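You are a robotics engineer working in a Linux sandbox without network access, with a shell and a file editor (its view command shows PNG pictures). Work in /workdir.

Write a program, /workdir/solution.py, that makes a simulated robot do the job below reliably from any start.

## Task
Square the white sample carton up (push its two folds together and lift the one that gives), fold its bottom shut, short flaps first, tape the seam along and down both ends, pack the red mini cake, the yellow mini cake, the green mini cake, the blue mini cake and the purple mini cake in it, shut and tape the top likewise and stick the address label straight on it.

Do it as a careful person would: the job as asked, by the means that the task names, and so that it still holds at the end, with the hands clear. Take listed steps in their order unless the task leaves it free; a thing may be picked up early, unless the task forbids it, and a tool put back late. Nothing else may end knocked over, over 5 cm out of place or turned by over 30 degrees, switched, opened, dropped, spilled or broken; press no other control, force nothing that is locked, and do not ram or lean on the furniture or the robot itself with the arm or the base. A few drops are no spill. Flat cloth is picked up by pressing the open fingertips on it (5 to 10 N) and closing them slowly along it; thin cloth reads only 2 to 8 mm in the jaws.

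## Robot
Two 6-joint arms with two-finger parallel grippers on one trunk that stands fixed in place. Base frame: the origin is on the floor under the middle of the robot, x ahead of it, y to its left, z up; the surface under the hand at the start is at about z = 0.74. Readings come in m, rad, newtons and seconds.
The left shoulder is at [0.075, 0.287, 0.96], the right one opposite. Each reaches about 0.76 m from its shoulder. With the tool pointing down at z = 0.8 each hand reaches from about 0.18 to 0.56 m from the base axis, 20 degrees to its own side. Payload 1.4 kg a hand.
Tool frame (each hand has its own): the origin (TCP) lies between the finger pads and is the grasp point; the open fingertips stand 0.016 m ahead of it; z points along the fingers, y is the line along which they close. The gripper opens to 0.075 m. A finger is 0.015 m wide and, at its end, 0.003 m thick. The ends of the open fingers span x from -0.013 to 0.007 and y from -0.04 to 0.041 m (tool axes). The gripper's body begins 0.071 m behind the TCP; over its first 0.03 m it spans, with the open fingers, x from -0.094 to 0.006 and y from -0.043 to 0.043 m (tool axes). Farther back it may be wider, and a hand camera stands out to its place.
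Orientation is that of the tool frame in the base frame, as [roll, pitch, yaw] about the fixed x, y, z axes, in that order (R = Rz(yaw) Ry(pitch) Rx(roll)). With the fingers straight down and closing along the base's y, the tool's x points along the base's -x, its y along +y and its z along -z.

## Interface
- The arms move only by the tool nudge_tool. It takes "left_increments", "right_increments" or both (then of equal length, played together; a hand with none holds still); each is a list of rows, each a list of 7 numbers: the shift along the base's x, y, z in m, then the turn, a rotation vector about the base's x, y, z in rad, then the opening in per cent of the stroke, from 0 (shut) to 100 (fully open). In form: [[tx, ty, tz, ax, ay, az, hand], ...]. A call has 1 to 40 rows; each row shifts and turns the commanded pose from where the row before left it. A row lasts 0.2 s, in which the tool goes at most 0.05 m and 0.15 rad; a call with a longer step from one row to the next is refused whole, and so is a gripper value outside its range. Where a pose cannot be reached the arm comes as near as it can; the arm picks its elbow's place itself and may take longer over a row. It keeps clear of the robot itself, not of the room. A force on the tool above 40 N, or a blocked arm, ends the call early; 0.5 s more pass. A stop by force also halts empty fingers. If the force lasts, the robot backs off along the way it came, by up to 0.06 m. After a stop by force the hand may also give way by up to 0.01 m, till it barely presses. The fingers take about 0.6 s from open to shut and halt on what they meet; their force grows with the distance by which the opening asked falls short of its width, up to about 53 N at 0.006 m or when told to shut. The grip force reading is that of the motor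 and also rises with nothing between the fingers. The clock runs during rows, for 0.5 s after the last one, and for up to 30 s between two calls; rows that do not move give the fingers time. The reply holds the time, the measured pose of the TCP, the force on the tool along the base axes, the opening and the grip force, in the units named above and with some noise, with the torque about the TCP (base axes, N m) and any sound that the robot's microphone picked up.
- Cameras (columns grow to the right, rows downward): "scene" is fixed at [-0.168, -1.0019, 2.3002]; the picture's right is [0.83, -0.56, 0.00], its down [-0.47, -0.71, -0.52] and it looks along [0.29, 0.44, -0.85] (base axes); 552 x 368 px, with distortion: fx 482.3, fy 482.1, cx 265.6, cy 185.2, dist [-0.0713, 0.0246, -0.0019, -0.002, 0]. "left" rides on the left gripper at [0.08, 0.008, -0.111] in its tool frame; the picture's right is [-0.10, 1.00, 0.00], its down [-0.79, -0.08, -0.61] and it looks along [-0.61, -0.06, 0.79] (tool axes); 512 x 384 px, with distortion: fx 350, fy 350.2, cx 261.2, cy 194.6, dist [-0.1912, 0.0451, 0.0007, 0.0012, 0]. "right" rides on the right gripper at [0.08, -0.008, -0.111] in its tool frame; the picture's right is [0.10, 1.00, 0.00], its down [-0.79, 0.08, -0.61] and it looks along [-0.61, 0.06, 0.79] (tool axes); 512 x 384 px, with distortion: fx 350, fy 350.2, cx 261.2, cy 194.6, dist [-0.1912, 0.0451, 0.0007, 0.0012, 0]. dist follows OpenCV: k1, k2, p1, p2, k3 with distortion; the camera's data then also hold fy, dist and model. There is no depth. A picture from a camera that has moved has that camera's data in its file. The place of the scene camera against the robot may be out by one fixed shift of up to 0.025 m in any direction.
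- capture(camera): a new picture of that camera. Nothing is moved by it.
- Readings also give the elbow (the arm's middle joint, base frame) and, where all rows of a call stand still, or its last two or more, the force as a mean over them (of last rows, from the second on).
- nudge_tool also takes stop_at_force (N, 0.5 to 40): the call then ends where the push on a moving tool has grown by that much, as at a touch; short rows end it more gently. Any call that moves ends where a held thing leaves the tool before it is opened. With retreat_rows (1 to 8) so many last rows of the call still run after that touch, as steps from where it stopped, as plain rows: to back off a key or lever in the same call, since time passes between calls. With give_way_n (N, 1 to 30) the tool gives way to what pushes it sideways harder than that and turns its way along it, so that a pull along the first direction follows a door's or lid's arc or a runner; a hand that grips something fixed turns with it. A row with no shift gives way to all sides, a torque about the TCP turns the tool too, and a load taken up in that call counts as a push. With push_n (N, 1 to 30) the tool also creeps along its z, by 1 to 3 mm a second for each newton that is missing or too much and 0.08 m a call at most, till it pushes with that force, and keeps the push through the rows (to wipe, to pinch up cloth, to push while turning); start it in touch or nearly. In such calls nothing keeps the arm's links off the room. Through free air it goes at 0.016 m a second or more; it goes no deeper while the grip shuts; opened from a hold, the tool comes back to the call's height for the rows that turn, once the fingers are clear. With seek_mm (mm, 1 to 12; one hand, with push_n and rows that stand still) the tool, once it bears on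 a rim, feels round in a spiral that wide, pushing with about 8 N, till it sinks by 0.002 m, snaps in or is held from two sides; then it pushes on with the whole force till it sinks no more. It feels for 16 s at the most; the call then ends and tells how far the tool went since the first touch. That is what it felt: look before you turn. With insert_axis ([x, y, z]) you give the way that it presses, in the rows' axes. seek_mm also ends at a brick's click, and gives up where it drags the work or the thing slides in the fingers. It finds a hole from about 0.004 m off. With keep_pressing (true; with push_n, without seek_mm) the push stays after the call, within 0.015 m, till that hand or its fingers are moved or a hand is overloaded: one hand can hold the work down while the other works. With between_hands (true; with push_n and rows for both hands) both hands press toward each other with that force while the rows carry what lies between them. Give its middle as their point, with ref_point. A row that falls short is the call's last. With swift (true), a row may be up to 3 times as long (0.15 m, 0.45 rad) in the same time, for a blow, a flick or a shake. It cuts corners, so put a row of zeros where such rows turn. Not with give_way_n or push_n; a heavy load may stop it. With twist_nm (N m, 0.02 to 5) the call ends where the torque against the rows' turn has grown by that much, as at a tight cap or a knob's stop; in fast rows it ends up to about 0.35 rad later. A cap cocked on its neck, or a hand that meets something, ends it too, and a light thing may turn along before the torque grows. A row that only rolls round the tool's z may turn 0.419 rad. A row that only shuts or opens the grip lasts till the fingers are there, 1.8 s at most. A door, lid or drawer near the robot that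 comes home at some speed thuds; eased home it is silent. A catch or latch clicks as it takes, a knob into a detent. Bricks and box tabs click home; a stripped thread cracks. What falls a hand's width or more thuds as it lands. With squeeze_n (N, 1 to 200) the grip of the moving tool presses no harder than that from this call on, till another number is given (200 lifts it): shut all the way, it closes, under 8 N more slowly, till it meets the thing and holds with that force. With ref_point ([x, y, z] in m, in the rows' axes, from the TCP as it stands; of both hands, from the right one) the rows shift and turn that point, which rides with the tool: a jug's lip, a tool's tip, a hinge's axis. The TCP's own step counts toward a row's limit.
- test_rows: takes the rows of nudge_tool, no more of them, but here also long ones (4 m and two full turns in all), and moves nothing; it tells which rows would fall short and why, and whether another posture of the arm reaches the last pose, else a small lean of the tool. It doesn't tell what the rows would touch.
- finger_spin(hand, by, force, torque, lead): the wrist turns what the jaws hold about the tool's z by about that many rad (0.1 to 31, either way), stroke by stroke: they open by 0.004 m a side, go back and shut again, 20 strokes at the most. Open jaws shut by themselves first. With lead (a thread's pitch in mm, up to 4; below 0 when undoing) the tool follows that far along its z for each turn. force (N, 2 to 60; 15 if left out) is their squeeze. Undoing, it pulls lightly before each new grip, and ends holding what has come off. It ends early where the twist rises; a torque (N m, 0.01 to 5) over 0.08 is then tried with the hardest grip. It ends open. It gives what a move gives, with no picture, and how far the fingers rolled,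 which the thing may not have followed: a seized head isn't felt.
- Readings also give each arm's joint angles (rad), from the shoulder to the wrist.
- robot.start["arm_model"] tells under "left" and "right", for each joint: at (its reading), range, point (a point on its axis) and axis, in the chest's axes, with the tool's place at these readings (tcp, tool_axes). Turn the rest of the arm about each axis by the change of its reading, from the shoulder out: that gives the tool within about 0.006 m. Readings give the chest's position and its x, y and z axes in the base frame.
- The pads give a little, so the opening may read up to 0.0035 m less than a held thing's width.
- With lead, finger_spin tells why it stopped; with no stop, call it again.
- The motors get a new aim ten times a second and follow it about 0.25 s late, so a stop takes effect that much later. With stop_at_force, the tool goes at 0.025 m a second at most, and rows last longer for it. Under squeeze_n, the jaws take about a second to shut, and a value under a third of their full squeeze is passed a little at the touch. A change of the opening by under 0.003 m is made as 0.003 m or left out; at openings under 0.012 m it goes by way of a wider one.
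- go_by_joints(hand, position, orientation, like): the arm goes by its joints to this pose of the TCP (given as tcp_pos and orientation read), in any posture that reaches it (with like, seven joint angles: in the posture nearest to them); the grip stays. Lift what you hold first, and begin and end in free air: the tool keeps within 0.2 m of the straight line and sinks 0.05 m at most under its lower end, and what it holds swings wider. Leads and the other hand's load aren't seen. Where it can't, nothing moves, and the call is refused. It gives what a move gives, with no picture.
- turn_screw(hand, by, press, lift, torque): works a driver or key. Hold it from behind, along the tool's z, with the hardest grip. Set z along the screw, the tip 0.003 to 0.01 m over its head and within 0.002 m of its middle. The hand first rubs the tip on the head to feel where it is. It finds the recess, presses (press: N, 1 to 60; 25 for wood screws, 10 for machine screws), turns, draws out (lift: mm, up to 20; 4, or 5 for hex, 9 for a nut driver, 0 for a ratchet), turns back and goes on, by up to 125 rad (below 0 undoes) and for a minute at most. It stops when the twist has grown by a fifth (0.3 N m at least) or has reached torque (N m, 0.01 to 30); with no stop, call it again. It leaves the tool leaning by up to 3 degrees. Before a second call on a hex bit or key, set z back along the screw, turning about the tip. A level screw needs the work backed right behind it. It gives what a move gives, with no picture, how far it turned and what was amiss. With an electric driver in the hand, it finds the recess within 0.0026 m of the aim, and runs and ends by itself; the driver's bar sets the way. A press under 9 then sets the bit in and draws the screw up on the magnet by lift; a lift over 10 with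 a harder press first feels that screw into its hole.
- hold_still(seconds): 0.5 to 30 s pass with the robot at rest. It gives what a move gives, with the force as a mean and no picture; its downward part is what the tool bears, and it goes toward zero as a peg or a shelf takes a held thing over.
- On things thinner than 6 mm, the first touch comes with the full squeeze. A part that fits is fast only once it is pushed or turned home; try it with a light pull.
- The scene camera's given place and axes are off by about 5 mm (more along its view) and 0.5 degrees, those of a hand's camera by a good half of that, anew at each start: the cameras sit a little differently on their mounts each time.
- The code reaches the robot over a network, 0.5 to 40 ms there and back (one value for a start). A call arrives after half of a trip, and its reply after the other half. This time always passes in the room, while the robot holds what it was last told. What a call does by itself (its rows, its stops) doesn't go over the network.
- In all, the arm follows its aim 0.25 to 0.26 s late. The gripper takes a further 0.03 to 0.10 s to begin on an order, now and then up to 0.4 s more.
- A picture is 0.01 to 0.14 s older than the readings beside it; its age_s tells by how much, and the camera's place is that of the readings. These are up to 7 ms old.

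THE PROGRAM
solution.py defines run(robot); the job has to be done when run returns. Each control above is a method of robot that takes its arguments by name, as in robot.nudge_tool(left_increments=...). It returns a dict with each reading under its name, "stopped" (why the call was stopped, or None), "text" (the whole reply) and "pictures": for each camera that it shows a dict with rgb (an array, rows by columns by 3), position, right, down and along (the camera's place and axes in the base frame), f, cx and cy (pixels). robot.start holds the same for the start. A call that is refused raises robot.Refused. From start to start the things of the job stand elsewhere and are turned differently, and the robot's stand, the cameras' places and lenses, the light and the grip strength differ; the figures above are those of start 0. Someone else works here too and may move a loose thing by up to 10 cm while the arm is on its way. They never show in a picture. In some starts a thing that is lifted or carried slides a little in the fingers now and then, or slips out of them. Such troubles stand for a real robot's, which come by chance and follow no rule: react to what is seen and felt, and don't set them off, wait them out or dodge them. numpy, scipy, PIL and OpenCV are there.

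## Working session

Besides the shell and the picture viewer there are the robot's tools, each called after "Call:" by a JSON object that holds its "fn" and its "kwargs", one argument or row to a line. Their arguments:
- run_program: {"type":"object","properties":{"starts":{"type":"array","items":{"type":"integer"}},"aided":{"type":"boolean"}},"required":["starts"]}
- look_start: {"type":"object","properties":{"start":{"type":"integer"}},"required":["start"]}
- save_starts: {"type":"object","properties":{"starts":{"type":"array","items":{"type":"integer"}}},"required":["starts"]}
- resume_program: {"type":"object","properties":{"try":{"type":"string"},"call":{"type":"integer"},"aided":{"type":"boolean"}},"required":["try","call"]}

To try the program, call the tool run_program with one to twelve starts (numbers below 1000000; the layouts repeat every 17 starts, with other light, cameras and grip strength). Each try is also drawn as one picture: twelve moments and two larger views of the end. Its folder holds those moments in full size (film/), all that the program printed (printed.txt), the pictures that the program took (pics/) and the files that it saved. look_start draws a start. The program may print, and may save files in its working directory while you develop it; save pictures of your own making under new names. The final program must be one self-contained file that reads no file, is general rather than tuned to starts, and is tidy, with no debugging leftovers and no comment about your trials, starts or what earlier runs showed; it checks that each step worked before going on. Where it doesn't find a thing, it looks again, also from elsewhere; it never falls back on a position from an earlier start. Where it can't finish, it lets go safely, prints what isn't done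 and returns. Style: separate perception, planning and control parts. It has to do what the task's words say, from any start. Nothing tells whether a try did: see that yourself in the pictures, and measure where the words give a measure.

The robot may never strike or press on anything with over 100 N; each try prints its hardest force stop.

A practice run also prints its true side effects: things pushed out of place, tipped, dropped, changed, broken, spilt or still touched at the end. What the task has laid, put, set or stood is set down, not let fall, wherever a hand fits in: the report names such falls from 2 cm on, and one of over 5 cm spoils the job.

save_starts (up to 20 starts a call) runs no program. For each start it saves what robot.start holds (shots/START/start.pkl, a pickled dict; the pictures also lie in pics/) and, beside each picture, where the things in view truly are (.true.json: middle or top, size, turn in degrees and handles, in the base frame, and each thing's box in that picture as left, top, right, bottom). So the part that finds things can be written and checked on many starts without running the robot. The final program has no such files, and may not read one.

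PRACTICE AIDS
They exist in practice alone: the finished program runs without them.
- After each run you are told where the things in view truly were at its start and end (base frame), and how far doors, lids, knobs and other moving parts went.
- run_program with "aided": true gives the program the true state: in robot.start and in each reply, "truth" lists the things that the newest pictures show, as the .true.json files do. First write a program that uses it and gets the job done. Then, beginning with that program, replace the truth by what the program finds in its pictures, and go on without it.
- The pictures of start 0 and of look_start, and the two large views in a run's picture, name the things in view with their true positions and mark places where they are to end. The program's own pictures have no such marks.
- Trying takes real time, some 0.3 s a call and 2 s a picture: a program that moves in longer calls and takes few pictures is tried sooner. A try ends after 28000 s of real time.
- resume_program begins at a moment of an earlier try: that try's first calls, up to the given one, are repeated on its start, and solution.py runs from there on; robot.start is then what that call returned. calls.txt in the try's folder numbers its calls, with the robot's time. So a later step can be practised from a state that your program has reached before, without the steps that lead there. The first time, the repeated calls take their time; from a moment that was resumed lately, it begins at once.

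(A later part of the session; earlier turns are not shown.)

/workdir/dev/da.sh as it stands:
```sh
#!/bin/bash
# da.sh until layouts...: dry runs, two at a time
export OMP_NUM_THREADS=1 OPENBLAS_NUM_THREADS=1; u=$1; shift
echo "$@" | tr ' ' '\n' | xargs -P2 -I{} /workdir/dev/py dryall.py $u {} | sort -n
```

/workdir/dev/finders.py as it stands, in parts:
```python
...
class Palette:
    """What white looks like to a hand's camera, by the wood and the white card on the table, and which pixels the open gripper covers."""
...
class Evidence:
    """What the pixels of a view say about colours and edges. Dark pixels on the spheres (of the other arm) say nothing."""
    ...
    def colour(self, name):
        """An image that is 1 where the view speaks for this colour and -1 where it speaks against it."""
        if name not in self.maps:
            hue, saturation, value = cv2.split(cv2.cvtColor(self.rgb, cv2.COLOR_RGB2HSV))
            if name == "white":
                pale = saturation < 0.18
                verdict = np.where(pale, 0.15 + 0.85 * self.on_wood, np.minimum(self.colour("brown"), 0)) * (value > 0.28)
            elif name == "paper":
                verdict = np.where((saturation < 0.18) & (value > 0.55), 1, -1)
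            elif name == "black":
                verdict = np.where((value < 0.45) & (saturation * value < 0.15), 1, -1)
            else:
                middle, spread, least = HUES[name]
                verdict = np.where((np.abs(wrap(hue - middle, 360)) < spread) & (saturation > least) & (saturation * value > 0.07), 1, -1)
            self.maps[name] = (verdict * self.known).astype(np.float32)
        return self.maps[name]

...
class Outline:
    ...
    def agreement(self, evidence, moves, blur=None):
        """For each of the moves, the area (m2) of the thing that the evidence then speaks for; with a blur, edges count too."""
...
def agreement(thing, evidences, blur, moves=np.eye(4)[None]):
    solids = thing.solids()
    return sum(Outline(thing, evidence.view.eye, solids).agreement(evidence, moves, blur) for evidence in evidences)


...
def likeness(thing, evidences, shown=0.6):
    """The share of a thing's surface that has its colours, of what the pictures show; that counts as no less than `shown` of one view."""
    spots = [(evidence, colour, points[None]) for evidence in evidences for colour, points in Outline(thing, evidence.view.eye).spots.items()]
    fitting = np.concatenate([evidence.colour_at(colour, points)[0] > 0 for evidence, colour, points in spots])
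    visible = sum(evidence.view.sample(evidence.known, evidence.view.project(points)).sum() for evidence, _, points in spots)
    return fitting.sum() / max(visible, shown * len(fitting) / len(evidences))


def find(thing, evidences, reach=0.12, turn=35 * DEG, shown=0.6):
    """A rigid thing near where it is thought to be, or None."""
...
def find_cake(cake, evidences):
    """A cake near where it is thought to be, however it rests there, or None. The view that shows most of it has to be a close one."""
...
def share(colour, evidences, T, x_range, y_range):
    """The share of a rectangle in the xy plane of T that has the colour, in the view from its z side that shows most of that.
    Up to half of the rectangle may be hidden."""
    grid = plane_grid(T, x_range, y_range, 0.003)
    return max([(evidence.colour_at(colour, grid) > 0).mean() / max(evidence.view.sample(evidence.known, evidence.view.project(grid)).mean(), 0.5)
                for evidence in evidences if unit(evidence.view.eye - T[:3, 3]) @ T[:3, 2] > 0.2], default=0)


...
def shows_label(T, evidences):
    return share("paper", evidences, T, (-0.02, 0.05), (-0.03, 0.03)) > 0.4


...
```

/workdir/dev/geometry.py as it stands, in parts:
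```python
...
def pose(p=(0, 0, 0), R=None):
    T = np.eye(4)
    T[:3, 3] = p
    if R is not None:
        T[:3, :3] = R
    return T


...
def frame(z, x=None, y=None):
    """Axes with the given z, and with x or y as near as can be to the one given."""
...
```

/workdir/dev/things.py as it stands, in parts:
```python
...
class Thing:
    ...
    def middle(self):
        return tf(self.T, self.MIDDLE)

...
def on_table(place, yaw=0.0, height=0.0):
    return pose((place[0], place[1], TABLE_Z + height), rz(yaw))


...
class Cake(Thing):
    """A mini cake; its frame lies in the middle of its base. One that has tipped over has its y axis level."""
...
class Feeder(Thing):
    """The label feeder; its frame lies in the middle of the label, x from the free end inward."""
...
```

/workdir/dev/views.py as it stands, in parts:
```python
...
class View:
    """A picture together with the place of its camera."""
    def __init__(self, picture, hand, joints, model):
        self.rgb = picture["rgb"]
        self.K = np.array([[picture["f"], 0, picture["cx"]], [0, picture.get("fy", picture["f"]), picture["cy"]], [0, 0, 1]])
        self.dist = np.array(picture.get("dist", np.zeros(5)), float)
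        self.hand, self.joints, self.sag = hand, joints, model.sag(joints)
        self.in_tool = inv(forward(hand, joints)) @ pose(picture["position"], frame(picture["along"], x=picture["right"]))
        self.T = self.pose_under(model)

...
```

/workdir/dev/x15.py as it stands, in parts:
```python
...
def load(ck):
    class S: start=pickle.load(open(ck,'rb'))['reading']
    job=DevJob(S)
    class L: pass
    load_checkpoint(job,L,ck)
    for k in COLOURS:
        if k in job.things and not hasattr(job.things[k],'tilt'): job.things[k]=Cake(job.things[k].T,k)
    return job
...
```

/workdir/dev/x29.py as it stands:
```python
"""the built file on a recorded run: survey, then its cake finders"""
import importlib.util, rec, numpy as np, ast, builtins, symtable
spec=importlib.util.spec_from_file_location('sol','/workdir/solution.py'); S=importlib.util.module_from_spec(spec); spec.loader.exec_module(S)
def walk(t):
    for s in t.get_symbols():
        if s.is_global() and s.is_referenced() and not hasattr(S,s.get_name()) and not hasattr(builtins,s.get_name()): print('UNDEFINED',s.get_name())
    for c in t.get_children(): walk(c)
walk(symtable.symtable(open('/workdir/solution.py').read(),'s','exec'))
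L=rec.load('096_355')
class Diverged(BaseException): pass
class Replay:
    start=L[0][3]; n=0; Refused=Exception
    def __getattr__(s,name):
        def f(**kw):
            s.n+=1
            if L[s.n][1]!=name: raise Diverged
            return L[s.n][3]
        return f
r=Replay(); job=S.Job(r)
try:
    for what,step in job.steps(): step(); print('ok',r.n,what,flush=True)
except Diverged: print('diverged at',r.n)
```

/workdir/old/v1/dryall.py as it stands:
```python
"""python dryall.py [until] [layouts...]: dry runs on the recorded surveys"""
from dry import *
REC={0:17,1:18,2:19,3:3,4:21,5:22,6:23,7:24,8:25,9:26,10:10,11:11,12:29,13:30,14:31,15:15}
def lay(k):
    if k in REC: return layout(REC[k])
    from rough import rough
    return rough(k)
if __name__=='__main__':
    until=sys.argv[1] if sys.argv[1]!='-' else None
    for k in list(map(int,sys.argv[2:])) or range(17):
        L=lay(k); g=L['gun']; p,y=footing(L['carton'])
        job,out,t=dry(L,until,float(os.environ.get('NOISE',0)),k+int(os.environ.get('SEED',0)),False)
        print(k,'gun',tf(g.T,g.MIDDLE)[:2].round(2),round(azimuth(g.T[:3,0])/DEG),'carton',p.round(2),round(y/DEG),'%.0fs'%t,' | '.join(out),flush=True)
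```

View /workdir/tmp/p1.png

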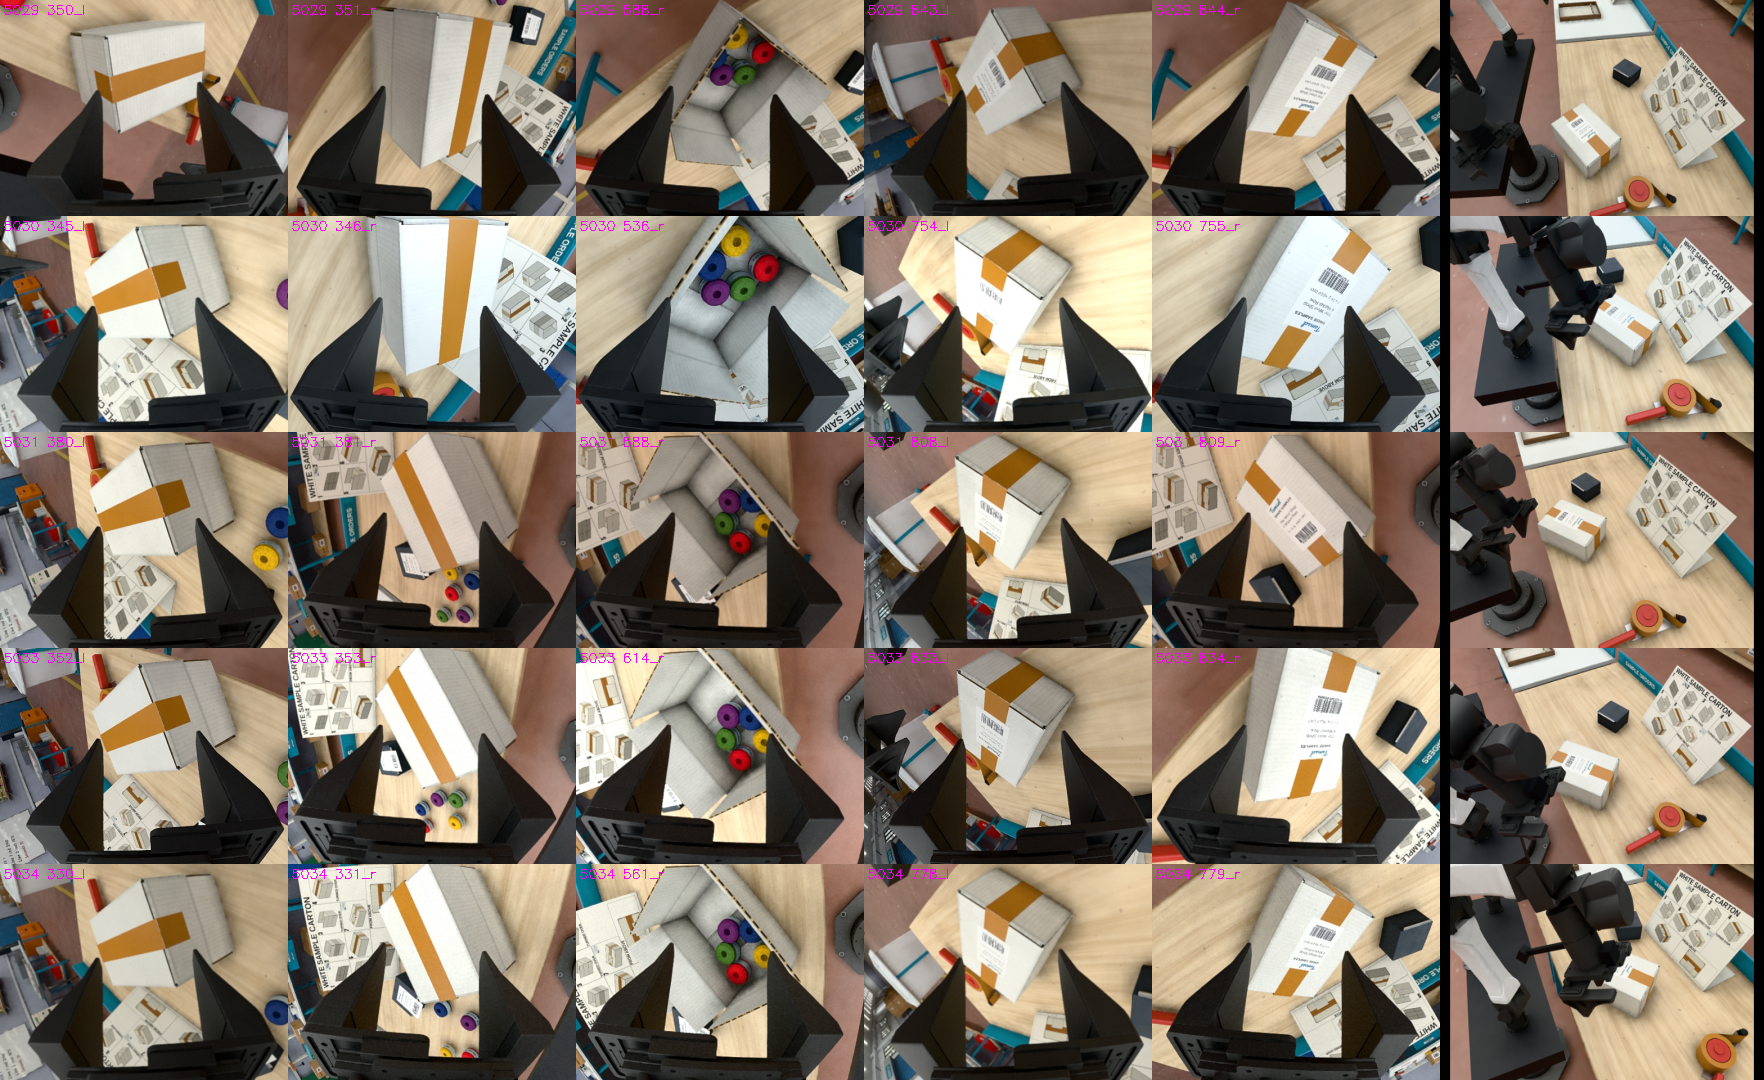

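View /workdir/tmp/p2.png

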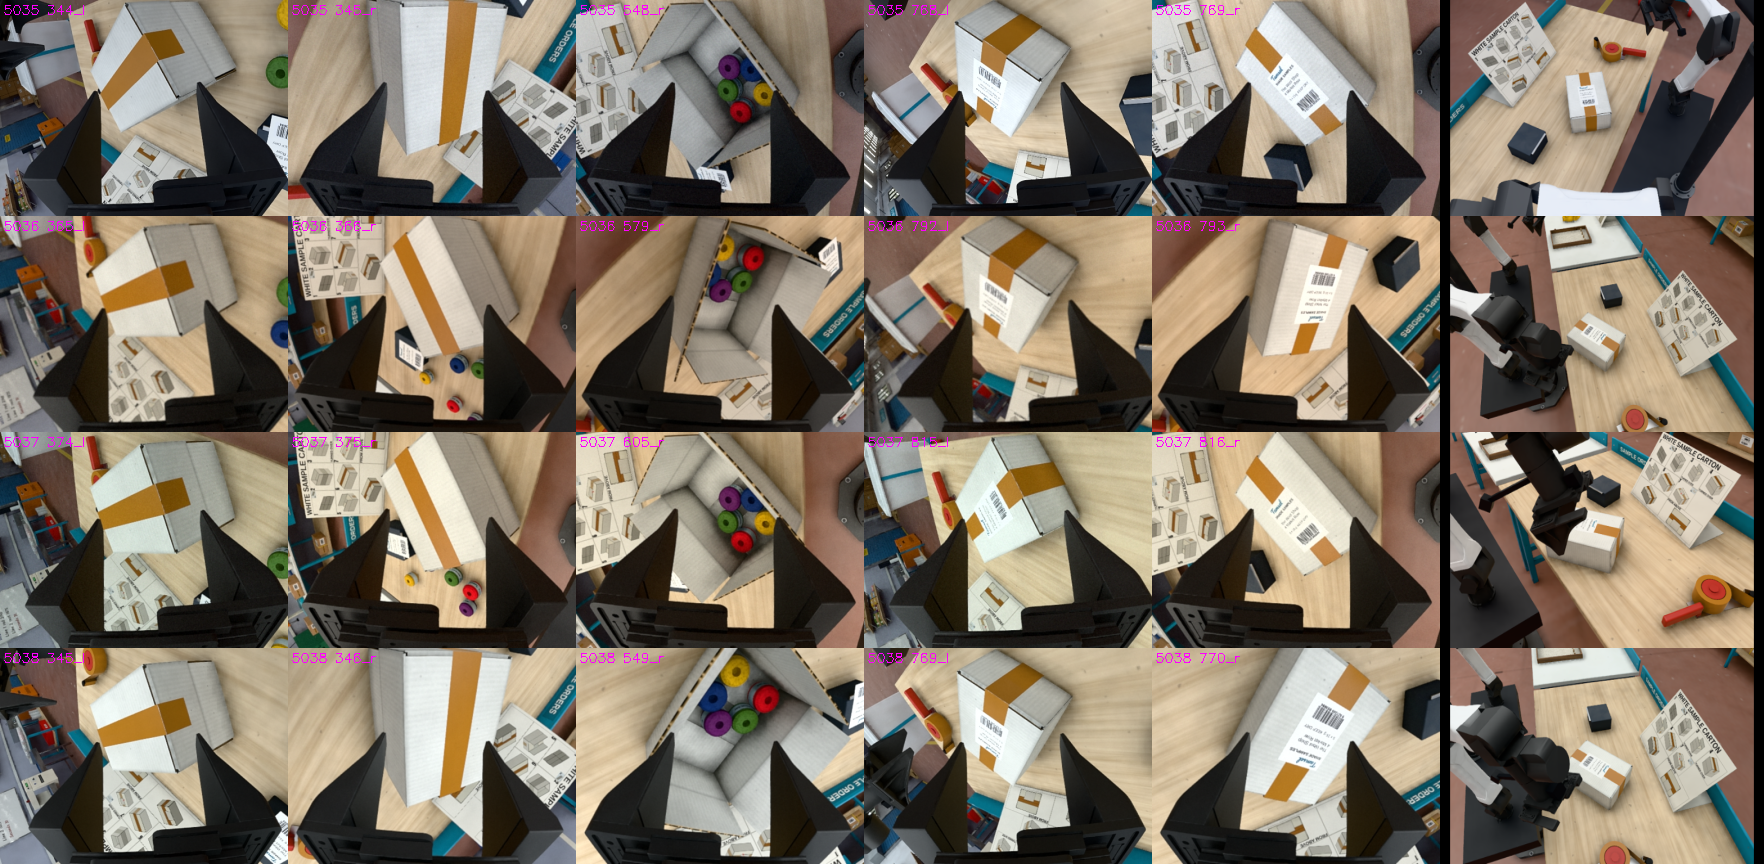

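```bash
cd /workdir/dev; sed -i 's/(saturation < 0.18) & (value > 0.55)/(saturation < 0.18) \& (value > 0.65)/' finders.py; grep -n "value > 0.65" finders.py
./py build.py /workdir/tmp/final_122.py; cp ../tmp/final_122.py ../solution.py; diff ../tmp/final_121.py ../solution.py
cat > x32.py <<'E'
"""the built file's checks on the pictures of run 121 (raw camera poses)"""
import importlib.util, json, glob, cv2, numpy as np
spec=importlib.util.spec_from_file_location('sol','/workdir/tmp/final_122.py'); S=importlib.util.module_from_spec(spec); spec.loader.exec_module(S)
def view(f):
    p=json.load(open(f[:-3]+'json')); v=S.View.__new__(S.View); v.rgb=cv2.imread(f)[...,::-1].copy()
    v.K=np.array([[p['f'],0,p['cx']],[0,p.get('fy',p['f']),p['cy']],[0,0,1]]); v.dist=np.array(p.get('dist',np.zeros(5)),float); v.T=S.pose(p['position'],S.frame(np.array(p['along']),x=np.array(p['right']))); return v
def ev(s,n):
    D=f'/workdir/runs/121_start{s}/pics/'; hand=n.split('_')[1]
    return [S.Evidence(view(D+n+'.png'),S.Palette([view(f) for f in sorted(glob.glob(D+f'*_{hand}.png'))[1:9]]))]
for n in ('390_right','435_right','480_right','618_right'):
    e=ev(5032,n); v=e[0].view; c=S.find(S.Cake(S.on_table((v.eye+0.14*v.T[:3,2])[:2]),'red'),e); print(n,c and (c.middle.round(3),round(S.likeness(c,e),2)))
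for n in ('409_left','412_left'):
    c=S.find_cake(S.Cake(S.on_table((0.33,0.27)),'red',90),ev(5032,n)); print(n,c and (c.tilt,c.middle.round(3)))
e=ev(5039,'777_left'); fd=max((f for f in (S.find(S.Feeder(S.on_table((0.63,0.08),a,S.Feeder.HEIGHT)),e) for a in (-1,-.3,.4)) if f),key=lambda f:S.agreement(f,e,1.2))
for n in ('777_left','790_left','813_left','860_left','953_left'):
    e=ev(5039,n); print(n,S.shows_label(fd.T,e),[round(float(S.share(c,e,fd.T,(-0.02,0.05),(-0.03,0.03))),2) for c in ('white','paper')])
E
(./py x32.py > /tmp/x32.out 2>&1 &) ; ./py x29.py | tail -3; cat /tmp/x32.out; ./da.sh - 3 0; cmp ../tmp/final_122.py ../solution.py && echo same; mkdir -p old/v122; cp geometry.py things.py views.py finders.py planning.py search.py plans.py control.py mover.py worker.py job.py old/v122/
```

```text
64:                verdict = np.where((saturation < 0.18) & (value > 0.65), 1, -1)
unused: []
twice: set() lines 3182 longest 161
882a883,884
>             elif name == "paper":
>                 verdict = np.where((saturation < 0.18) & (value > 0.65), 1, -1)
1160c1162
<     """A lost cake, which may lie any way up, where most of its colour shows on the bench beside the other things; or None."""
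---
>     """A lost cake where most of its colour shows on the bench beside the other things, or None. It counts as tipped over until it is seen closely."""
1164c1166
<     return Cake(on_table(grid.reshape(-1, 3)[amounts.argmax()]), cake.colour) if amounts.max() > 0.5 else None
---
>     return Cake(on_table(grid.reshape(-1, 3)[amounts.argmax()]), cake.colour, 90) if amounts.max() > 0.5 else None
1193c1195
<     return share("white", evidences, T, (-0.02, 0.05), (-0.03, 0.03)) > 0.4
---
>     return share("paper", evidences, T, (-0.02, 0.05), (-0.03, 0.03)) > 0.4
2395c2397
<     def still_there(self, name, hand, tolerance):
---
>     def still_there(self, name, hand, tolerance, finder=find):
2398c2400
<         found = (find_cake if name in COLOURS else find)(expected, self.look([hand]))
---
>         found = finder(expected, self.look([hand]))
2407c2409
<             if self.still_there(name, hand, 0.04):
---
>             if self.still_there(name, hand, 0.04, find_cake if name in COLOURS else find):
2534,2536c2536
<             unmoved = self.still_there(name, hand, 0.015)
<             confirm(not self.things[name].tilt, "the %s cake has tipped over" % name)
<             if unmoved and not self.note_moved():
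---
>             if self.still_there(name, hand, 0.015) and not self.note_moved():
2561,2562c2561,2567
<         for _ in range(5):
<             if not self.known(name).tilt and not self.carton.surrounds(self.things[name]):
---
>         def stands():
>             return not self.known(name).tilt and not self.carton.surrounds(self.things[name])
> 
>         for turns in range(6):
>             if turns or not stands():
>                 self.see_fallen(name)
>             if stands():
2564d2568
<             self.see_fallen(name)
UNDEFINED axis
ok 51 find the things
diverged at 115
390_right (array([0.328, 0.269, 0.76 ]), (0.9))
435_right (array([0.327, 0.265, 0.76 ]), (0.85))
480_right (array([0.323, 0.263, 0.76 ]), (0.83))
618_right (array([0.322, 0.237, 0.76 ]), (0.83))
409_left (0, array([0.307, 0.279, 0.76 ]))
412_left (0, array([0.305, 0.277, 0.76 ]))
777_left True [0.96, 0.96]
790_left False [0.53, 0.0]
813_left False [0.87, 0.0]
860_left False [0.59, 0.0]
953_left False [0.85, 0.0]
0 gun [ 0.4  -0.65] 4 carton [ 0.36 -0.23] -110 6s upend FAILED AttributeError("'int' object has no attribute 'argmax'") ['square the carton 0.04'] ['upend', 'square', 'make_room', 'clear', 'move_cake', 'pick_cake', 'still_there', 'find', 'nudged']
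3 gun [ 0.46 -0.62] 13 carton [ 0.37 -0.21] -87 8s upend FAILED AttributeError("'int' object has no attribute 'argmax'") [] ['upend', 'square', 'make_room', 'clear', 'move_cake', 'pick_cake', 'still_there', 'find', 'nudged']
same
```

```bash
cd /workdir/dev; grep -n "find_cake\|\.find *=\|'find'\|\"find\"" dryall.py dry*.py | cut -c1-220 | sort -u; head -12 dryall.py | cut -c1-220
```

```text
dry.py:3:Cake.tilt=0; Cake.rise=.02; Cake.TURN=0; W.find_cake=lambda c,ev: c
dry.py:44:    W.find=lambda t,*a,**k:t; W.likeness=W.stays=J.share=J.shows_label=lambda *a:1; W.handle_outline=lambda *a:np.ones(3); W.find_moved=lambda *a:{}; J.holds=lambda *a:True; J.edge_fit=lambda *a:1; J.seam_offse
"""python dryall.py [until] [layouts...]: dry runs on the recorded surveys"""
from dry import *
if __name__=='__main__':
    until=sys.argv[1] if sys.argv[1]!='-' else None
    for k in list(map(int,sys.argv[2:])) or range(17):
        L=layout(k); g=L['gun']; p,y=footing(L['carton'])
        job,out,t=dry(L,until,float(os.environ.get('NOISE',0)),k+int(os.environ.get('SEED',0)),False)
        print(k,'gun',tf(g.T,g.MIDDLE)[:2].round(2),round(azimuth(g.T[:3,0])/DEG),'carton',p.round(2),round(y/DEG),'%.0fs'%t,' | '.join(out),flush=True)
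```

```bash
cd /workdir/dev; sed -i '3s/$/; W.Worker.still_there.__defaults__=(lambda t,ev: t,)/' dry.py; ./da.sh - 3 0 | cut -c1-400; cmp ../tmp/final_122.py ../solution.py && echo same
```

```text
0 gun [ 0.4  -0.65] 4 carton [ 0.36 -0.23] -110 984s upend: square the carton 0.04; square the carton 0.04; stand the carton up 0.04; stand the carton up 0.04; stand the carton up -0.04 | bottom: slide the carton 0.08 | yellow: pack the yellow cake 0.09 | blue: take the blue cake 0.10 | top: tape the seam 0.09
3 gun [ 0.46 -0.62] 13 carton [ 0.37 -0.21] -87 983s bottom: slide the carton 0.08; take the tape gun 0.04 | yellow: pack the yellow cake 0.09 | top: take the tape gun 0.04
same
```

Call:
{"fn": "run_program", "kwargs": {
  "starts": [5032,5039,5041,5042,5043,5044,5045,5046,5047,5048,5049,5050],
  "aided": false
}}

```text
start 5032: the program ran to its end; ended at 1315 s after 721 calls; force stops 0; side effects: none; picture: runs/122_start5032/film.png
truly, at the start (base frame, m): white sample carton middle [0.352, -0.234, 0.742], turned -110.0 degrees; mini cake middle [0.302, 0.277, 0.76], turned -38.0 degrees; white sample carton inside top [0.311, -0.218, 0.828], turned -110.0 degrees; mini cake middle [0.262, 0.041, 0.76], turned -45.0 degrees; mini cake middle [0.376, -0.052, 0.76], turned 84.0 degrees; mini cake middle [0.437, 0.163, 0.76], turned -39.0 degrees; mini cake middle [0.333, 0.132, 0.76], turned -127.0 degrees; address label middle [0.555, -0.042, 0.815], turned -113.0 degrees; white sample carton left wall middle [0.365, -0.201, 0.749], turned to 2.0 degrees (shut 90.0, open 0.0); white sample carton left bottom flap middle [0.28, -0.17, 0.749], turned to 0.0 degrees (shut 90.0, open 0.0); white sample carton front bottom flap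 middle [0.264, -0.201, 0.742], turned to 0.0 degrees (shut 90.0, open 0.0); white sample carton left top flap middle [0.449, -0.232, 0.749], turned to 0.0 degrees (shut 90.0, open 0.0); white sample carton front top flap middle [0.44, -0.267, 0.742], turned to 0.0 degrees (shut 90.0, open 0.0); white sample carton back wall middle [0.293, -0.393, 0.752], turned to 178.0 degrees (shut 90.0, open 0.0); white sample carton back bottom flap middle [0.205, -0.36, 0.752], turned to 0.0 degrees (shut 90.0, open 0.0); white sample carton back top flap middle [0.381, -0.426, 0.752], turned to 0.0 degrees (shut 90.0, open 0.0)
truly, at the end (base frame, m): white sample carton middle [0.502, -0.175, 0.792], turned -54.0 degrees; address label middle [0.423, -0.213, 0.845], turned -143.0 degrees; white sample carton back top flap middle [0.396, -0.252, 0.843], turned to 90.2 degrees (shut 90.0, open 0.0); white sample carton back wall middle [0.361, -0.277, 0.792], turned to 90.0 degrees (shut 90.0, open 0.0); white sample carton right top flap middle [0.478, -0.289, 0.839], turned to 90.0 degrees (shut 90.0, open 0.0); red tape gun middle [0.398, -0.648, 0.769], turned 2.0 degrees; white sample carton left top flap middle [0.385, -0.162, 0.839], turned to 90.0 degrees (shut 90.0, open 0.0); white sample carton right wall middle [0.503, -0.325, 0.792], turned to 90.0 degrees (shut 90.0, open 0.0); white sample carton front top flap middle [0.467, -0.2, 0.843], turned to 90.2 degrees (shut 90.0, open 0.0)
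truly, parts that move: white sample carton left wall turns from 90 (shut) to 0 (open) degrees: 2 at the start, 2 to 135 on the way, 90 at the end; white sample carton left bottom flap turns from 90 (shut) to 0 (open) degrees: 0 at the start, 0 to 101.9 on the way, 89.7 at the end; white sample carton front bottom flap turns from 90 (shut) to 0 (open) degrees: 0 at the start, -53.3 to 90.3 on the way, 90 at the end; white sample carton left top flap turns from 90 (shut) to 0 (open) degrees: 0 at the start, -1.2 to 102.1 on the way, 90 at the end; white sample carton front top flap turns from 90 (shut) to 0 (open) degrees: 0 at the start, -52 to 90.3 on the way, 90.2 at the end; white sample carton back wall turns from 90 (shut) to 0 (open) degrees: 178 at the start, 45 to 178 on the way, 90 at the end; white sample carton back bottom flap turns from 90 (shut) to 0 (open) degrees: 0 at the start, -42.3 to 90.3 on the way, 90 at the end; white sample carton back top flap turns from 90 (shut) to 0 (open) degrees: 0 at the start, -53 to 90.3 on the way, 90.2 at the end
The carton is packed, taped and labelled.

start 5039: the program ran to its end; ended at 1405 s after 790 calls; force stops 0; side effects: none; picture: runs/122_start5039/film.png
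truly, at the start (base frame, m): mini cake middle [0.514, 0.272, 0.76], turned 101.0 degrees; white sample carton inside top [0.418, -0.198, 0.828], turned -88.0 degrees; mini cake middle [0.694, -0.135, 0.76], turned 163.0 degrees; mini cake middle [0.533, 0.008, 0.76], turned -174.0 degrees; mini cake middle [0.452, 0.108, 0.76], turned -46.0 degrees; mini cake middle [0.412, 0.203, 0.76], turned 156.0 degrees; address label middle [0.631, 0.082, 0.815], turned -91.0 degrees; white sample carton back bottom flap middle [0.373, -0.369, 0.752], turned to 0.0 degrees (shut 90.0, open 0.0); white sample carton back wall middle [0.467, -0.366, 0.752], turned to 178.0 degrees (shut 90.0, open 0.0); white sample carton front bottom flap middle [0.369, -0.199, 0.742], turned to 0.0 degrees (shut 90.0, open 0.0); white sample carton back top flap middle [0.561, -0.364, 0.752], turned to 0.0 degrees (shut 90.0, open 0.0); white sample carton left bottom flap middle [0.372, -0.164, 0.749], turned to 0.0 degrees (shut 90.0, open 0.0); red tape gun middle [0.593, -0.584, 0.769], turned 13.0 degrees; white sample carton left wall middle [0.462, -0.162, 0.749], turned to 2.0 degrees (shut 90.0, open 0.0)
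truly, at the end (base frame, m): white sample carton middle [0.521, -0.168, 0.792], turned -54.0 degrees; address label middle [0.441, -0.207, 0.845], turned -143.0 degrees; white sample carton back top flap middle [0.415, -0.245, 0.843], turned to 90.2 degrees (shut 90.0, open 0.0); white sample carton back wall middle [0.38, -0.27, 0.792], turned to 90.0 degrees (shut 90.0, open 0.0); white sample carton right top flap middle [0.497, -0.283, 0.839], turned to 90.0 degrees (shut 90.0, open 0.0); white sample carton left top flap middle [0.404, -0.156, 0.839], turned to 90.0 degrees (shut 90.0, open 0.0); white sample carton right wall middle [0.522, -0.318, 0.792], turned to 90.0 degrees (shut 90.0, open 0.0); white sample carton front top flap middle [0.486, -0.194, 0.843], turned to 90.2 degrees (shut 90.0, open 0.0)
truly, parts that move: white sample carton back bottom flap turns from 90 (shut) to 0 (open) degrees: 0 at the start, -42.8 to 90.3 on the way, 90 at the end; white sample carton back wall turns from 90 (shut) to 0 (open) degrees: 178 at the start, 45 to 178 on the way, 90 at the end; white sample carton front bottom flap turns from 90 (shut) to 0 (open) degrees: 0 at the start, -53.2 to 90.3 on the way, 90 at the end; white sample carton back top flap turns from 90 (shut) to 0 (open) degrees: 0 at the start, -53.1 to 90.3 on the way, 90.2 at the end; white sample carton left bottom flap turns from 90 (shut) to 0 (open) degrees: 0 at the start, 0 to 101.8 on the way, 89.7 at the end; white sample carton left wall turns from 90 (shut) to 0 (open) degrees: 2 at the start, 2 to 135 on the way, 90 at the end; white sample carton left top flap turns from 90 (shut) to 0 (open) degrees: 0 at the start, 0 to 101 on the way, 90 at the end; white sample carton front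 top flap turns from 90 (shut) to 0 (open) degrees: 0 at the start, -43.2 to 90.3 on the way, 90.2 at the end
The carton is packed, taped and labelled.

start 5041: the program ran to its end; ended at 1322 s after 742 calls; force stops 0; side effects: none; picture: runs/122_start5041/film.png
truly, at the start (base frame, m): white sample carton middle [0.408, -0.235, 0.742], turned -82.0 degrees; mini cake middle [0.455, 0.237, 0.76], turned 4.0 degrees; white sample carton inside top [0.364, -0.242, 0.828], turned -82.0 degrees; mini cake middle [0.386, 0.041, 0.76], turned -41.0 degrees; mini cake middle [0.357, -0.054, 0.76], turned -102.0 degrees; mini cake middle [0.361, 0.155, 0.76], turned -80.0 degrees; mini cake middle [0.557, -0.014, 0.76], turned 79.0 degrees; address label middle [0.567, 0.132, 0.815], turned -62.0 degrees; white sample carton left bottom flap middle [0.314, -0.213, 0.749], turned to 0.0 degrees (shut 90.0, open 0.0); white sample carton left wall middle [0.404, -0.201, 0.749], turned to 2.0 degrees (shut 90.0, open 0.0); white sample carton front bottom flap middle [0.315, -0.248, 0.742], turned to 0.0 degrees (shut 90.0, open 0.0); white sample carton left top flap middle [0.493, -0.188, 0.749], turned to 0.0 degrees (shut 90.0, open 0.0); white sample carton front top flap middle [0.501, -0.223, 0.742], turned to 0.0 degrees (shut 90.0, open 0.0); white sample carton back bottom flap middle [0.339, -0.417, 0.752], turned to 0.0 degrees (shut 90.0, open 0.0); white sample carton back wall middle [0.432, -0.404, 0.752], turned to 178.0 degrees (shut 90.0, open 0.0); white sample carton right bottom flap middle [0.347, -0.451, 0.745], turned to -0.0 degrees (shut 90.0, open 0.0)
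truly, at the end (base frame, m): white sample carton middle [0.522, -0.167, 0.792], turned -54.0 degrees; address label middle [0.442, -0.206, 0.845], turned -144.0 degrees; white sample carton back top flap middle [0.417, -0.244, 0.843], turned to 90.2 degrees (shut 90.0, open 0.0); white sample carton back wall middle [0.382, -0.269, 0.792], turned to 90.1 degrees (shut 90.0, open 0.0); white sample carton right top flap middle [0.498, -0.282, 0.839], turned to 90.0 degrees (shut 90.0, open 0.0); white sample carton left top flap middle [0.406, -0.155, 0.839], turned to 90.0 degrees (shut 90.0, open 0.0); white sample carton right wall middle [0.524, -0.317, 0.792], turned to 89.9 degrees (shut 90.0, open 0.0); white sample carton front top flap middle [0.487, -0.192, 0.843], turned to 90.2 degrees (shut 90.0, open 0.0)
truly, parts that move: white sample carton left bottom flap turns from 90 (shut) to 0 (open) degrees: 0 at the start, 0 to 99.7 on the way, 89.7 at the end; white sample carton left wall turns from 90 (shut) to 0 (open) degrees: 2 at the start, 2 to 135 on the way, 89.9 at the end; white sample carton front bottom flap turns from 90 (shut) to 0 (open) degrees: 0 at the start, -52.8 to 90.3 on the way, 90 at the end; white sample carton left top flap turns from 90 (shut) to 0 (open) degrees: 0 at the start, -0.9 to 98.2 on the way, 90 at the end; white sample carton front top flap turns from 90 (shut) to 0 (open) degrees: 0 at the start, -52.7 to 90.3 on the way, 90.2 at the end; white sample carton back bottom flap turns from 90 (shut) to 0 (open) degrees: 0 at the start, -42.7 to 90.3 on the way, 90 at the end; white sample carton back wall turns from 90 (shut) to 0 (open) degrees: 178 at the start, 45 to 178 on the way, 90.1 at the end; white sample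 carton right bottom flap turns from 90 (shut) to 0 (open) degrees: -0 at the start, -0 to 149.5 on the way, 89.7 at the end
The carton is packed, taped and labelled.

start 5042: the program ran to its end; ended at 1320 s after 742 calls; force stops 0; side effects: none; picture: runs/122_start5042/film.png
truly, at the start (base frame, m): white sample carton middle [0.434, -0.293, 0.742], turned -46.0 degrees; mini cake middle [0.266, 0.2, 0.76], turned 76.0 degrees; white sample carton inside top [0.402, -0.324, 0.828], turned -46.0 degrees; mini cake middle [0.264, 0.007, 0.76], turned 45.0 degrees; mini cake middle [0.364, -0.081, 0.76], turned -24.0 degrees; mini cake middle [0.468, 0.163, 0.76], turned 174.0 degrees; mini cake middle [0.428, 0.062, 0.76], turned -34.0 degrees; address label middle [0.558, 0.041, 0.815], turned -101.0 degrees; white sample carton left wall middle [0.409, -0.268, 0.749], turned to 2.0 degrees (shut 90.0, open 0.0); white sample carton left top flap middle [0.474, -0.206, 0.749], turned to 0.0 degrees (shut 90.0, open 0.0); white sample carton left bottom flap middle [0.345, -0.331, 0.749], turned to 0.0 degrees (shut 90.0, open 0.0); white sample carton front top flap middle [0.501, -0.228, 0.742], turned to 0.0 degrees (shut 90.0, open 0.0); white sample carton front bottom flap middle [0.366, -0.359, 0.742], turned to 0.0 degrees (shut 90.0, open 0.0); white sample carton back wall middle [0.552, -0.415, 0.752], turned to 178.0 degrees (shut 90.0, open 0.0); label feeder middle [0.584, 0.036, 0.777], turned -101.0 degrees; white sample carton back top flap middle [0.619, -0.35, 0.752], turned to 0.0 degrees (shut 90.0, open 0.0)
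truly, at the end (base frame, m): white sample carton middle [0.516, -0.17, 0.792], turned -54.0 degrees; address label middle [0.439, -0.206, 0.845], turned -141.0 degrees; white sample carton back top flap middle [0.411, -0.248, 0.843], turned to 90.2 degrees (shut 90.0, open 0.0); white sample carton back wall middle [0.376, -0.274, 0.792], turned to 90.0 degrees (shut 90.0, open 0.0); white sample carton right top flap middle [0.493, -0.285, 0.839], turned to 90.0 degrees (shut 90.0, open 0.0); white sample carton left top flap middle [0.4, -0.159, 0.839], turned to 90.0 degrees (shut 90.0, open 0.0); white sample carton right wall middle [0.519, -0.32, 0.792], turned to 90.0 degrees (shut 90.0, open 0.0); white sample carton front top flap middle [0.482, -0.196, 0.843], turned to 90.3 degrees (shut 90.0, open 0.0); white sample carton left wall middle [0.374, -0.124, 0.792], turned to 90.0 degrees (shut 90.0, open 0.0)
truly, parts that move: white sample carton left wall turns from 90 (shut) to 0 (open) degrees: 2 at the start, 2 to 135 on the way, 90 at the end; white sample carton left top flap turns from 90 (shut) to 0 (open) degrees: 0 at the start, -0.2 to 102.4 on the way, 90 at the end; white sample carton left bottom flap turns from 90 (shut) to 0 (open) degrees: 0 at the start, -0.2 to 104.6 on the way, 89.7 at the end; white sample carton front top flap turns from 90 (shut) to 0 (open) degrees: 0 at the start, -43.3 to 90.3 on the way, 90.3 at the end; white sample carton front bottom flap turns from 90 (shut) to 0 (open) degrees: 0 at the start, -53 to 90.3 on the way, 90 at the end; white sample carton back wall turns from 90 (shut) to 0 (open) degrees: 178 at the start, 45 to 178 on the way, 90 at the end; white sample carton back top flap turns from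 90 (shut) to 0 (open) degrees: 0 at the start, -52.8 to 90.3 on the way, 90.2 at the end; white sample carton back bottom flap turns from 90 (shut) to 0 (open) degrees: 0 at the start, -43 to 90.3 on the way, 90 at the end
The carton is packed, taped and labelled.

start 5043: the program ran to its end; ended at 1361 s after 765 calls; force stops 0; side effects: none; picture: runs/122_start5043/film.png
truly, at the start (base frame, m): white sample carton middle [0.56, -0.272, 0.742], turned -117.0 degrees; mini cake middle [0.452, 0.166, 0.76], turned 175.0 degrees; white sample carton inside top [0.521, -0.252, 0.828], turned -117.0 degrees; mini cake middle [0.383, -0.078, 0.76], turned -116.0 degrees; mini cake middle [0.544, 0.041, 0.76], turned -102.0 degrees; mini cake middle [0.542, 0.13, 0.76], turned 67.0 degrees; mini cake middle [0.503, -0.052, 0.76], turned -178.0 degrees; address label middle [0.657, 0.004, 0.815], turned -111.0 degrees; white sample carton front bottom flap middle [0.477, -0.229, 0.742], turned to 0.0 degrees (shut 90.0, open 0.0); white sample carton left bottom flap middle [0.496, -0.2, 0.749], turned to 0.0 degrees (shut 90.0, open 0.0); white sample carton back bottom flap middle [0.4, -0.381, 0.752], turned to 0.0 degrees (shut 90.0, open 0.0); white sample carton right bottom flap middle [0.388, -0.414, 0.745], turned to -0.0 degrees (shut 90.0, open 0.0); white sample carton left wall middle [0.576, -0.24, 0.749], turned to 2.0 degrees (shut 90.0, open 0.0); white sample carton back wall middle [0.484, -0.423, 0.752], turned to 178.0 degrees (shut 90.0, open 0.0); white sample carton left top flap middle [0.656, -0.281, 0.749], turned to 0.0 degrees (shut 90.0, open 0.0); white sample carton front top flap middle [0.644, -0.314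, 0.742], turned to 0.0 degrees (shut 90.0, open 0.0)
truly, at the end (base frame, m): white sample carton middle [0.523, -0.166, 0.792], turned -53.0 degrees; address label middle [0.444, -0.206, 0.845], turned -142.0 degrees; white sample carton back top flap middle [0.418, -0.244, 0.843], turned to 90.2 degrees (shut 90.0, open 0.0); white sample carton back wall middle [0.384, -0.27, 0.792], turned to 89.9 degrees (shut 90.0, open 0.0); white sample carton right top flap middle [0.501, -0.281, 0.839], turned to 90.0 degrees (shut 90.0, open 0.0); white sample carton left top flap middle [0.406, -0.155, 0.839], turned to 90.0 degrees (shut 90.0, open 0.0); white sample carton right wall middle [0.527, -0.315, 0.792], turned to 90.1 degrees (shut 90.0, open 0.0); white sample carton front top flap middle [0.488, -0.192, 0.843], turned to 90.2 degrees (shut 90.0, open 0.0)
truly, parts that move: white sample carton front bottom flap turns from 90 (shut) to 0 (open) degrees: 0 at the start, -53.2 to 90.3 on the way, 90 at the end; white sample carton left bottom flap turns from 90 (shut) to 0 (open) degrees: 0 at the start, -0.4 to 103.8 on the way, 89.7 at the end; white sample carton back bottom flap turns from 90 (shut) to 0 (open) degrees: 0 at the start, -52.2 to 90.3 on the way, 90 at the end; white sample carton right bottom flap turns from 90 (shut) to 0 (open) degrees: -0 at the start, -0 to 152.8 on the way, 89.7 at the end; white sample carton left wall turns from 90 (shut) to 0 (open) degrees: 2 at the start, 2 to 135 on the way, 90.1 at the end; white sample carton back wall turns from 90 (shut) to 0 (open) degrees: 178 at the start, 45 to 178 on the way, 89.9 at the end; white sample carton left top flap turns from 90 (shut) to 0 (open) degrees: 0 at the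 start, -0.5 to 101.7 on the way, 90 at the end; white sample carton front top flap turns from 90 (shut) to 0 (open) degrees: 0 at the start, -43 to 90.3 on the way, 90.2 at the end
The carton is packed, taped and labelled.

start 5044: the program ran to its end; ended at 1492 s after 854 calls; force stops 0; side effects: none; picture: runs/122_start5044/film.png
truly, at the start (base frame, m): white sample carton middle [0.446, -0.323, 0.742], turned -95.0 degrees; mini cake middle [0.437, 0.052, 0.76], turned 58.0 degrees; white sample carton inside top [0.402, -0.319, 0.828], turned -95.0 degrees; mini cake middle [0.365, -0.042, 0.76], turned -45.0 degrees; mini cake middle [0.357, -0.129, 0.76], turned -105.0 degrees; mini cake middle [0.522, 0.063, 0.76], turned 106.0 degrees; mini cake middle [0.452, -0.155, 0.76], turned -154.0 degrees; address label middle [0.603, -0.071, 0.815], turned -95.0 degrees; white sample carton left bottom flap middle [0.359, -0.281, 0.749], turned to 0.0 degrees (shut 90.0, open 0.0); white sample carton front bottom flap middle [0.352, -0.315, 0.742], turned to 0.0 degrees (shut 90.0, open 0.0); white sample carton left wall middle [0.449, -0.288, 0.749], turned to 2.0 degrees (shut 90.0, open 0.0); white sample carton left top flap middle [0.539, -0.296, 0.749], turned to 0.0 degrees (shut 90.0, open 0.0); white sample carton back bottom flap middle [0.338, -0.485, 0.752], turned to 0.0 degrees (shut 90.0, open 0.0); white sample carton front top flap middle [0.539, -0.331, 0.742], turned to 0.0 degrees (shut 90.0, open 0.0); white sample carton back wall middle [0.432, -0.492, 0.752], turned to 178.0 degrees (shut 90.0, open 0.0); white sample carton right bottom flap middle [0.339, -0.52, 0.745], turned to -0.0 degrees (shut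 90.0, open 0.0)
truly, at the end (base frame, m): white sample carton middle [0.51, -0.178, 0.792], turned -55.0 degrees; address label middle [0.427, -0.212, 0.845], turned -144.0 degrees; white sample carton back top flap middle [0.402, -0.252, 0.843], turned to 90.2 degrees (shut 90.0, open 0.0); white sample carton back wall middle [0.367, -0.277, 0.792], turned to 90.0 degrees (shut 90.0, open 0.0); white sample carton right top flap middle [0.483, -0.292, 0.839], turned to 90.0 degrees (shut 90.0, open 0.0); white sample carton left top flap middle [0.393, -0.163, 0.839], turned to 90.0 degrees (shut 90.0, open 0.0); white sample carton right wall middle [0.507, -0.328, 0.792], turned to 90.0 degrees (shut 90.0, open 0.0); white sample carton front top flap middle [0.474, -0.203, 0.843], turned to 90.2 degrees (shut 90.0, open 0.0)
truly, parts that move: white sample carton left bottom flap turns from 90 (shut) to 0 (open) degrees: 0 at the start, 0 to 98.4 on the way, 89.7 at the end; white sample carton front bottom flap turns from 90 (shut) to 0 (open) degrees: 0 at the start, -53.1 to 90.3 on the way, 90 at the end; white sample carton left wall turns from 90 (shut) to 0 (open) degrees: 2 at the start, 2 to 134.7 on the way, 90 at the end; white sample carton left top flap turns from 90 (shut) to 0 (open) degrees: 0 at the start, 0 to 99.5 on the way, 90 at the end; white sample carton back bottom flap turns from 90 (shut) to 0 (open) degrees: 0 at the start, -42.7 to 90.3 on the way, 90 at the end; white sample carton front top flap turns from 90 (shut) to 0 (open) degrees: 0 at the start, -52.1 to 90.3 on the way, 90.2 at the end; white sample carton back wall turns from 90 (shut) to 0 (open) degrees: 178 at the start, 45.3 to 178 on the way, 90 at the end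; white sample carton right bottom flap turns from 90 (shut) to 0 (open) degrees: -0 at the start, -1.7 to 149.4 on the way, 89.7 at the end
Trouble: there is no room or reach to take the tape gun.
The carton is packed, taped and labelled.

start 5045: the program ran to its end; ended at 1372 s after 793 calls; force stops 0; side effects: none; picture: runs/122_start5045/film.png
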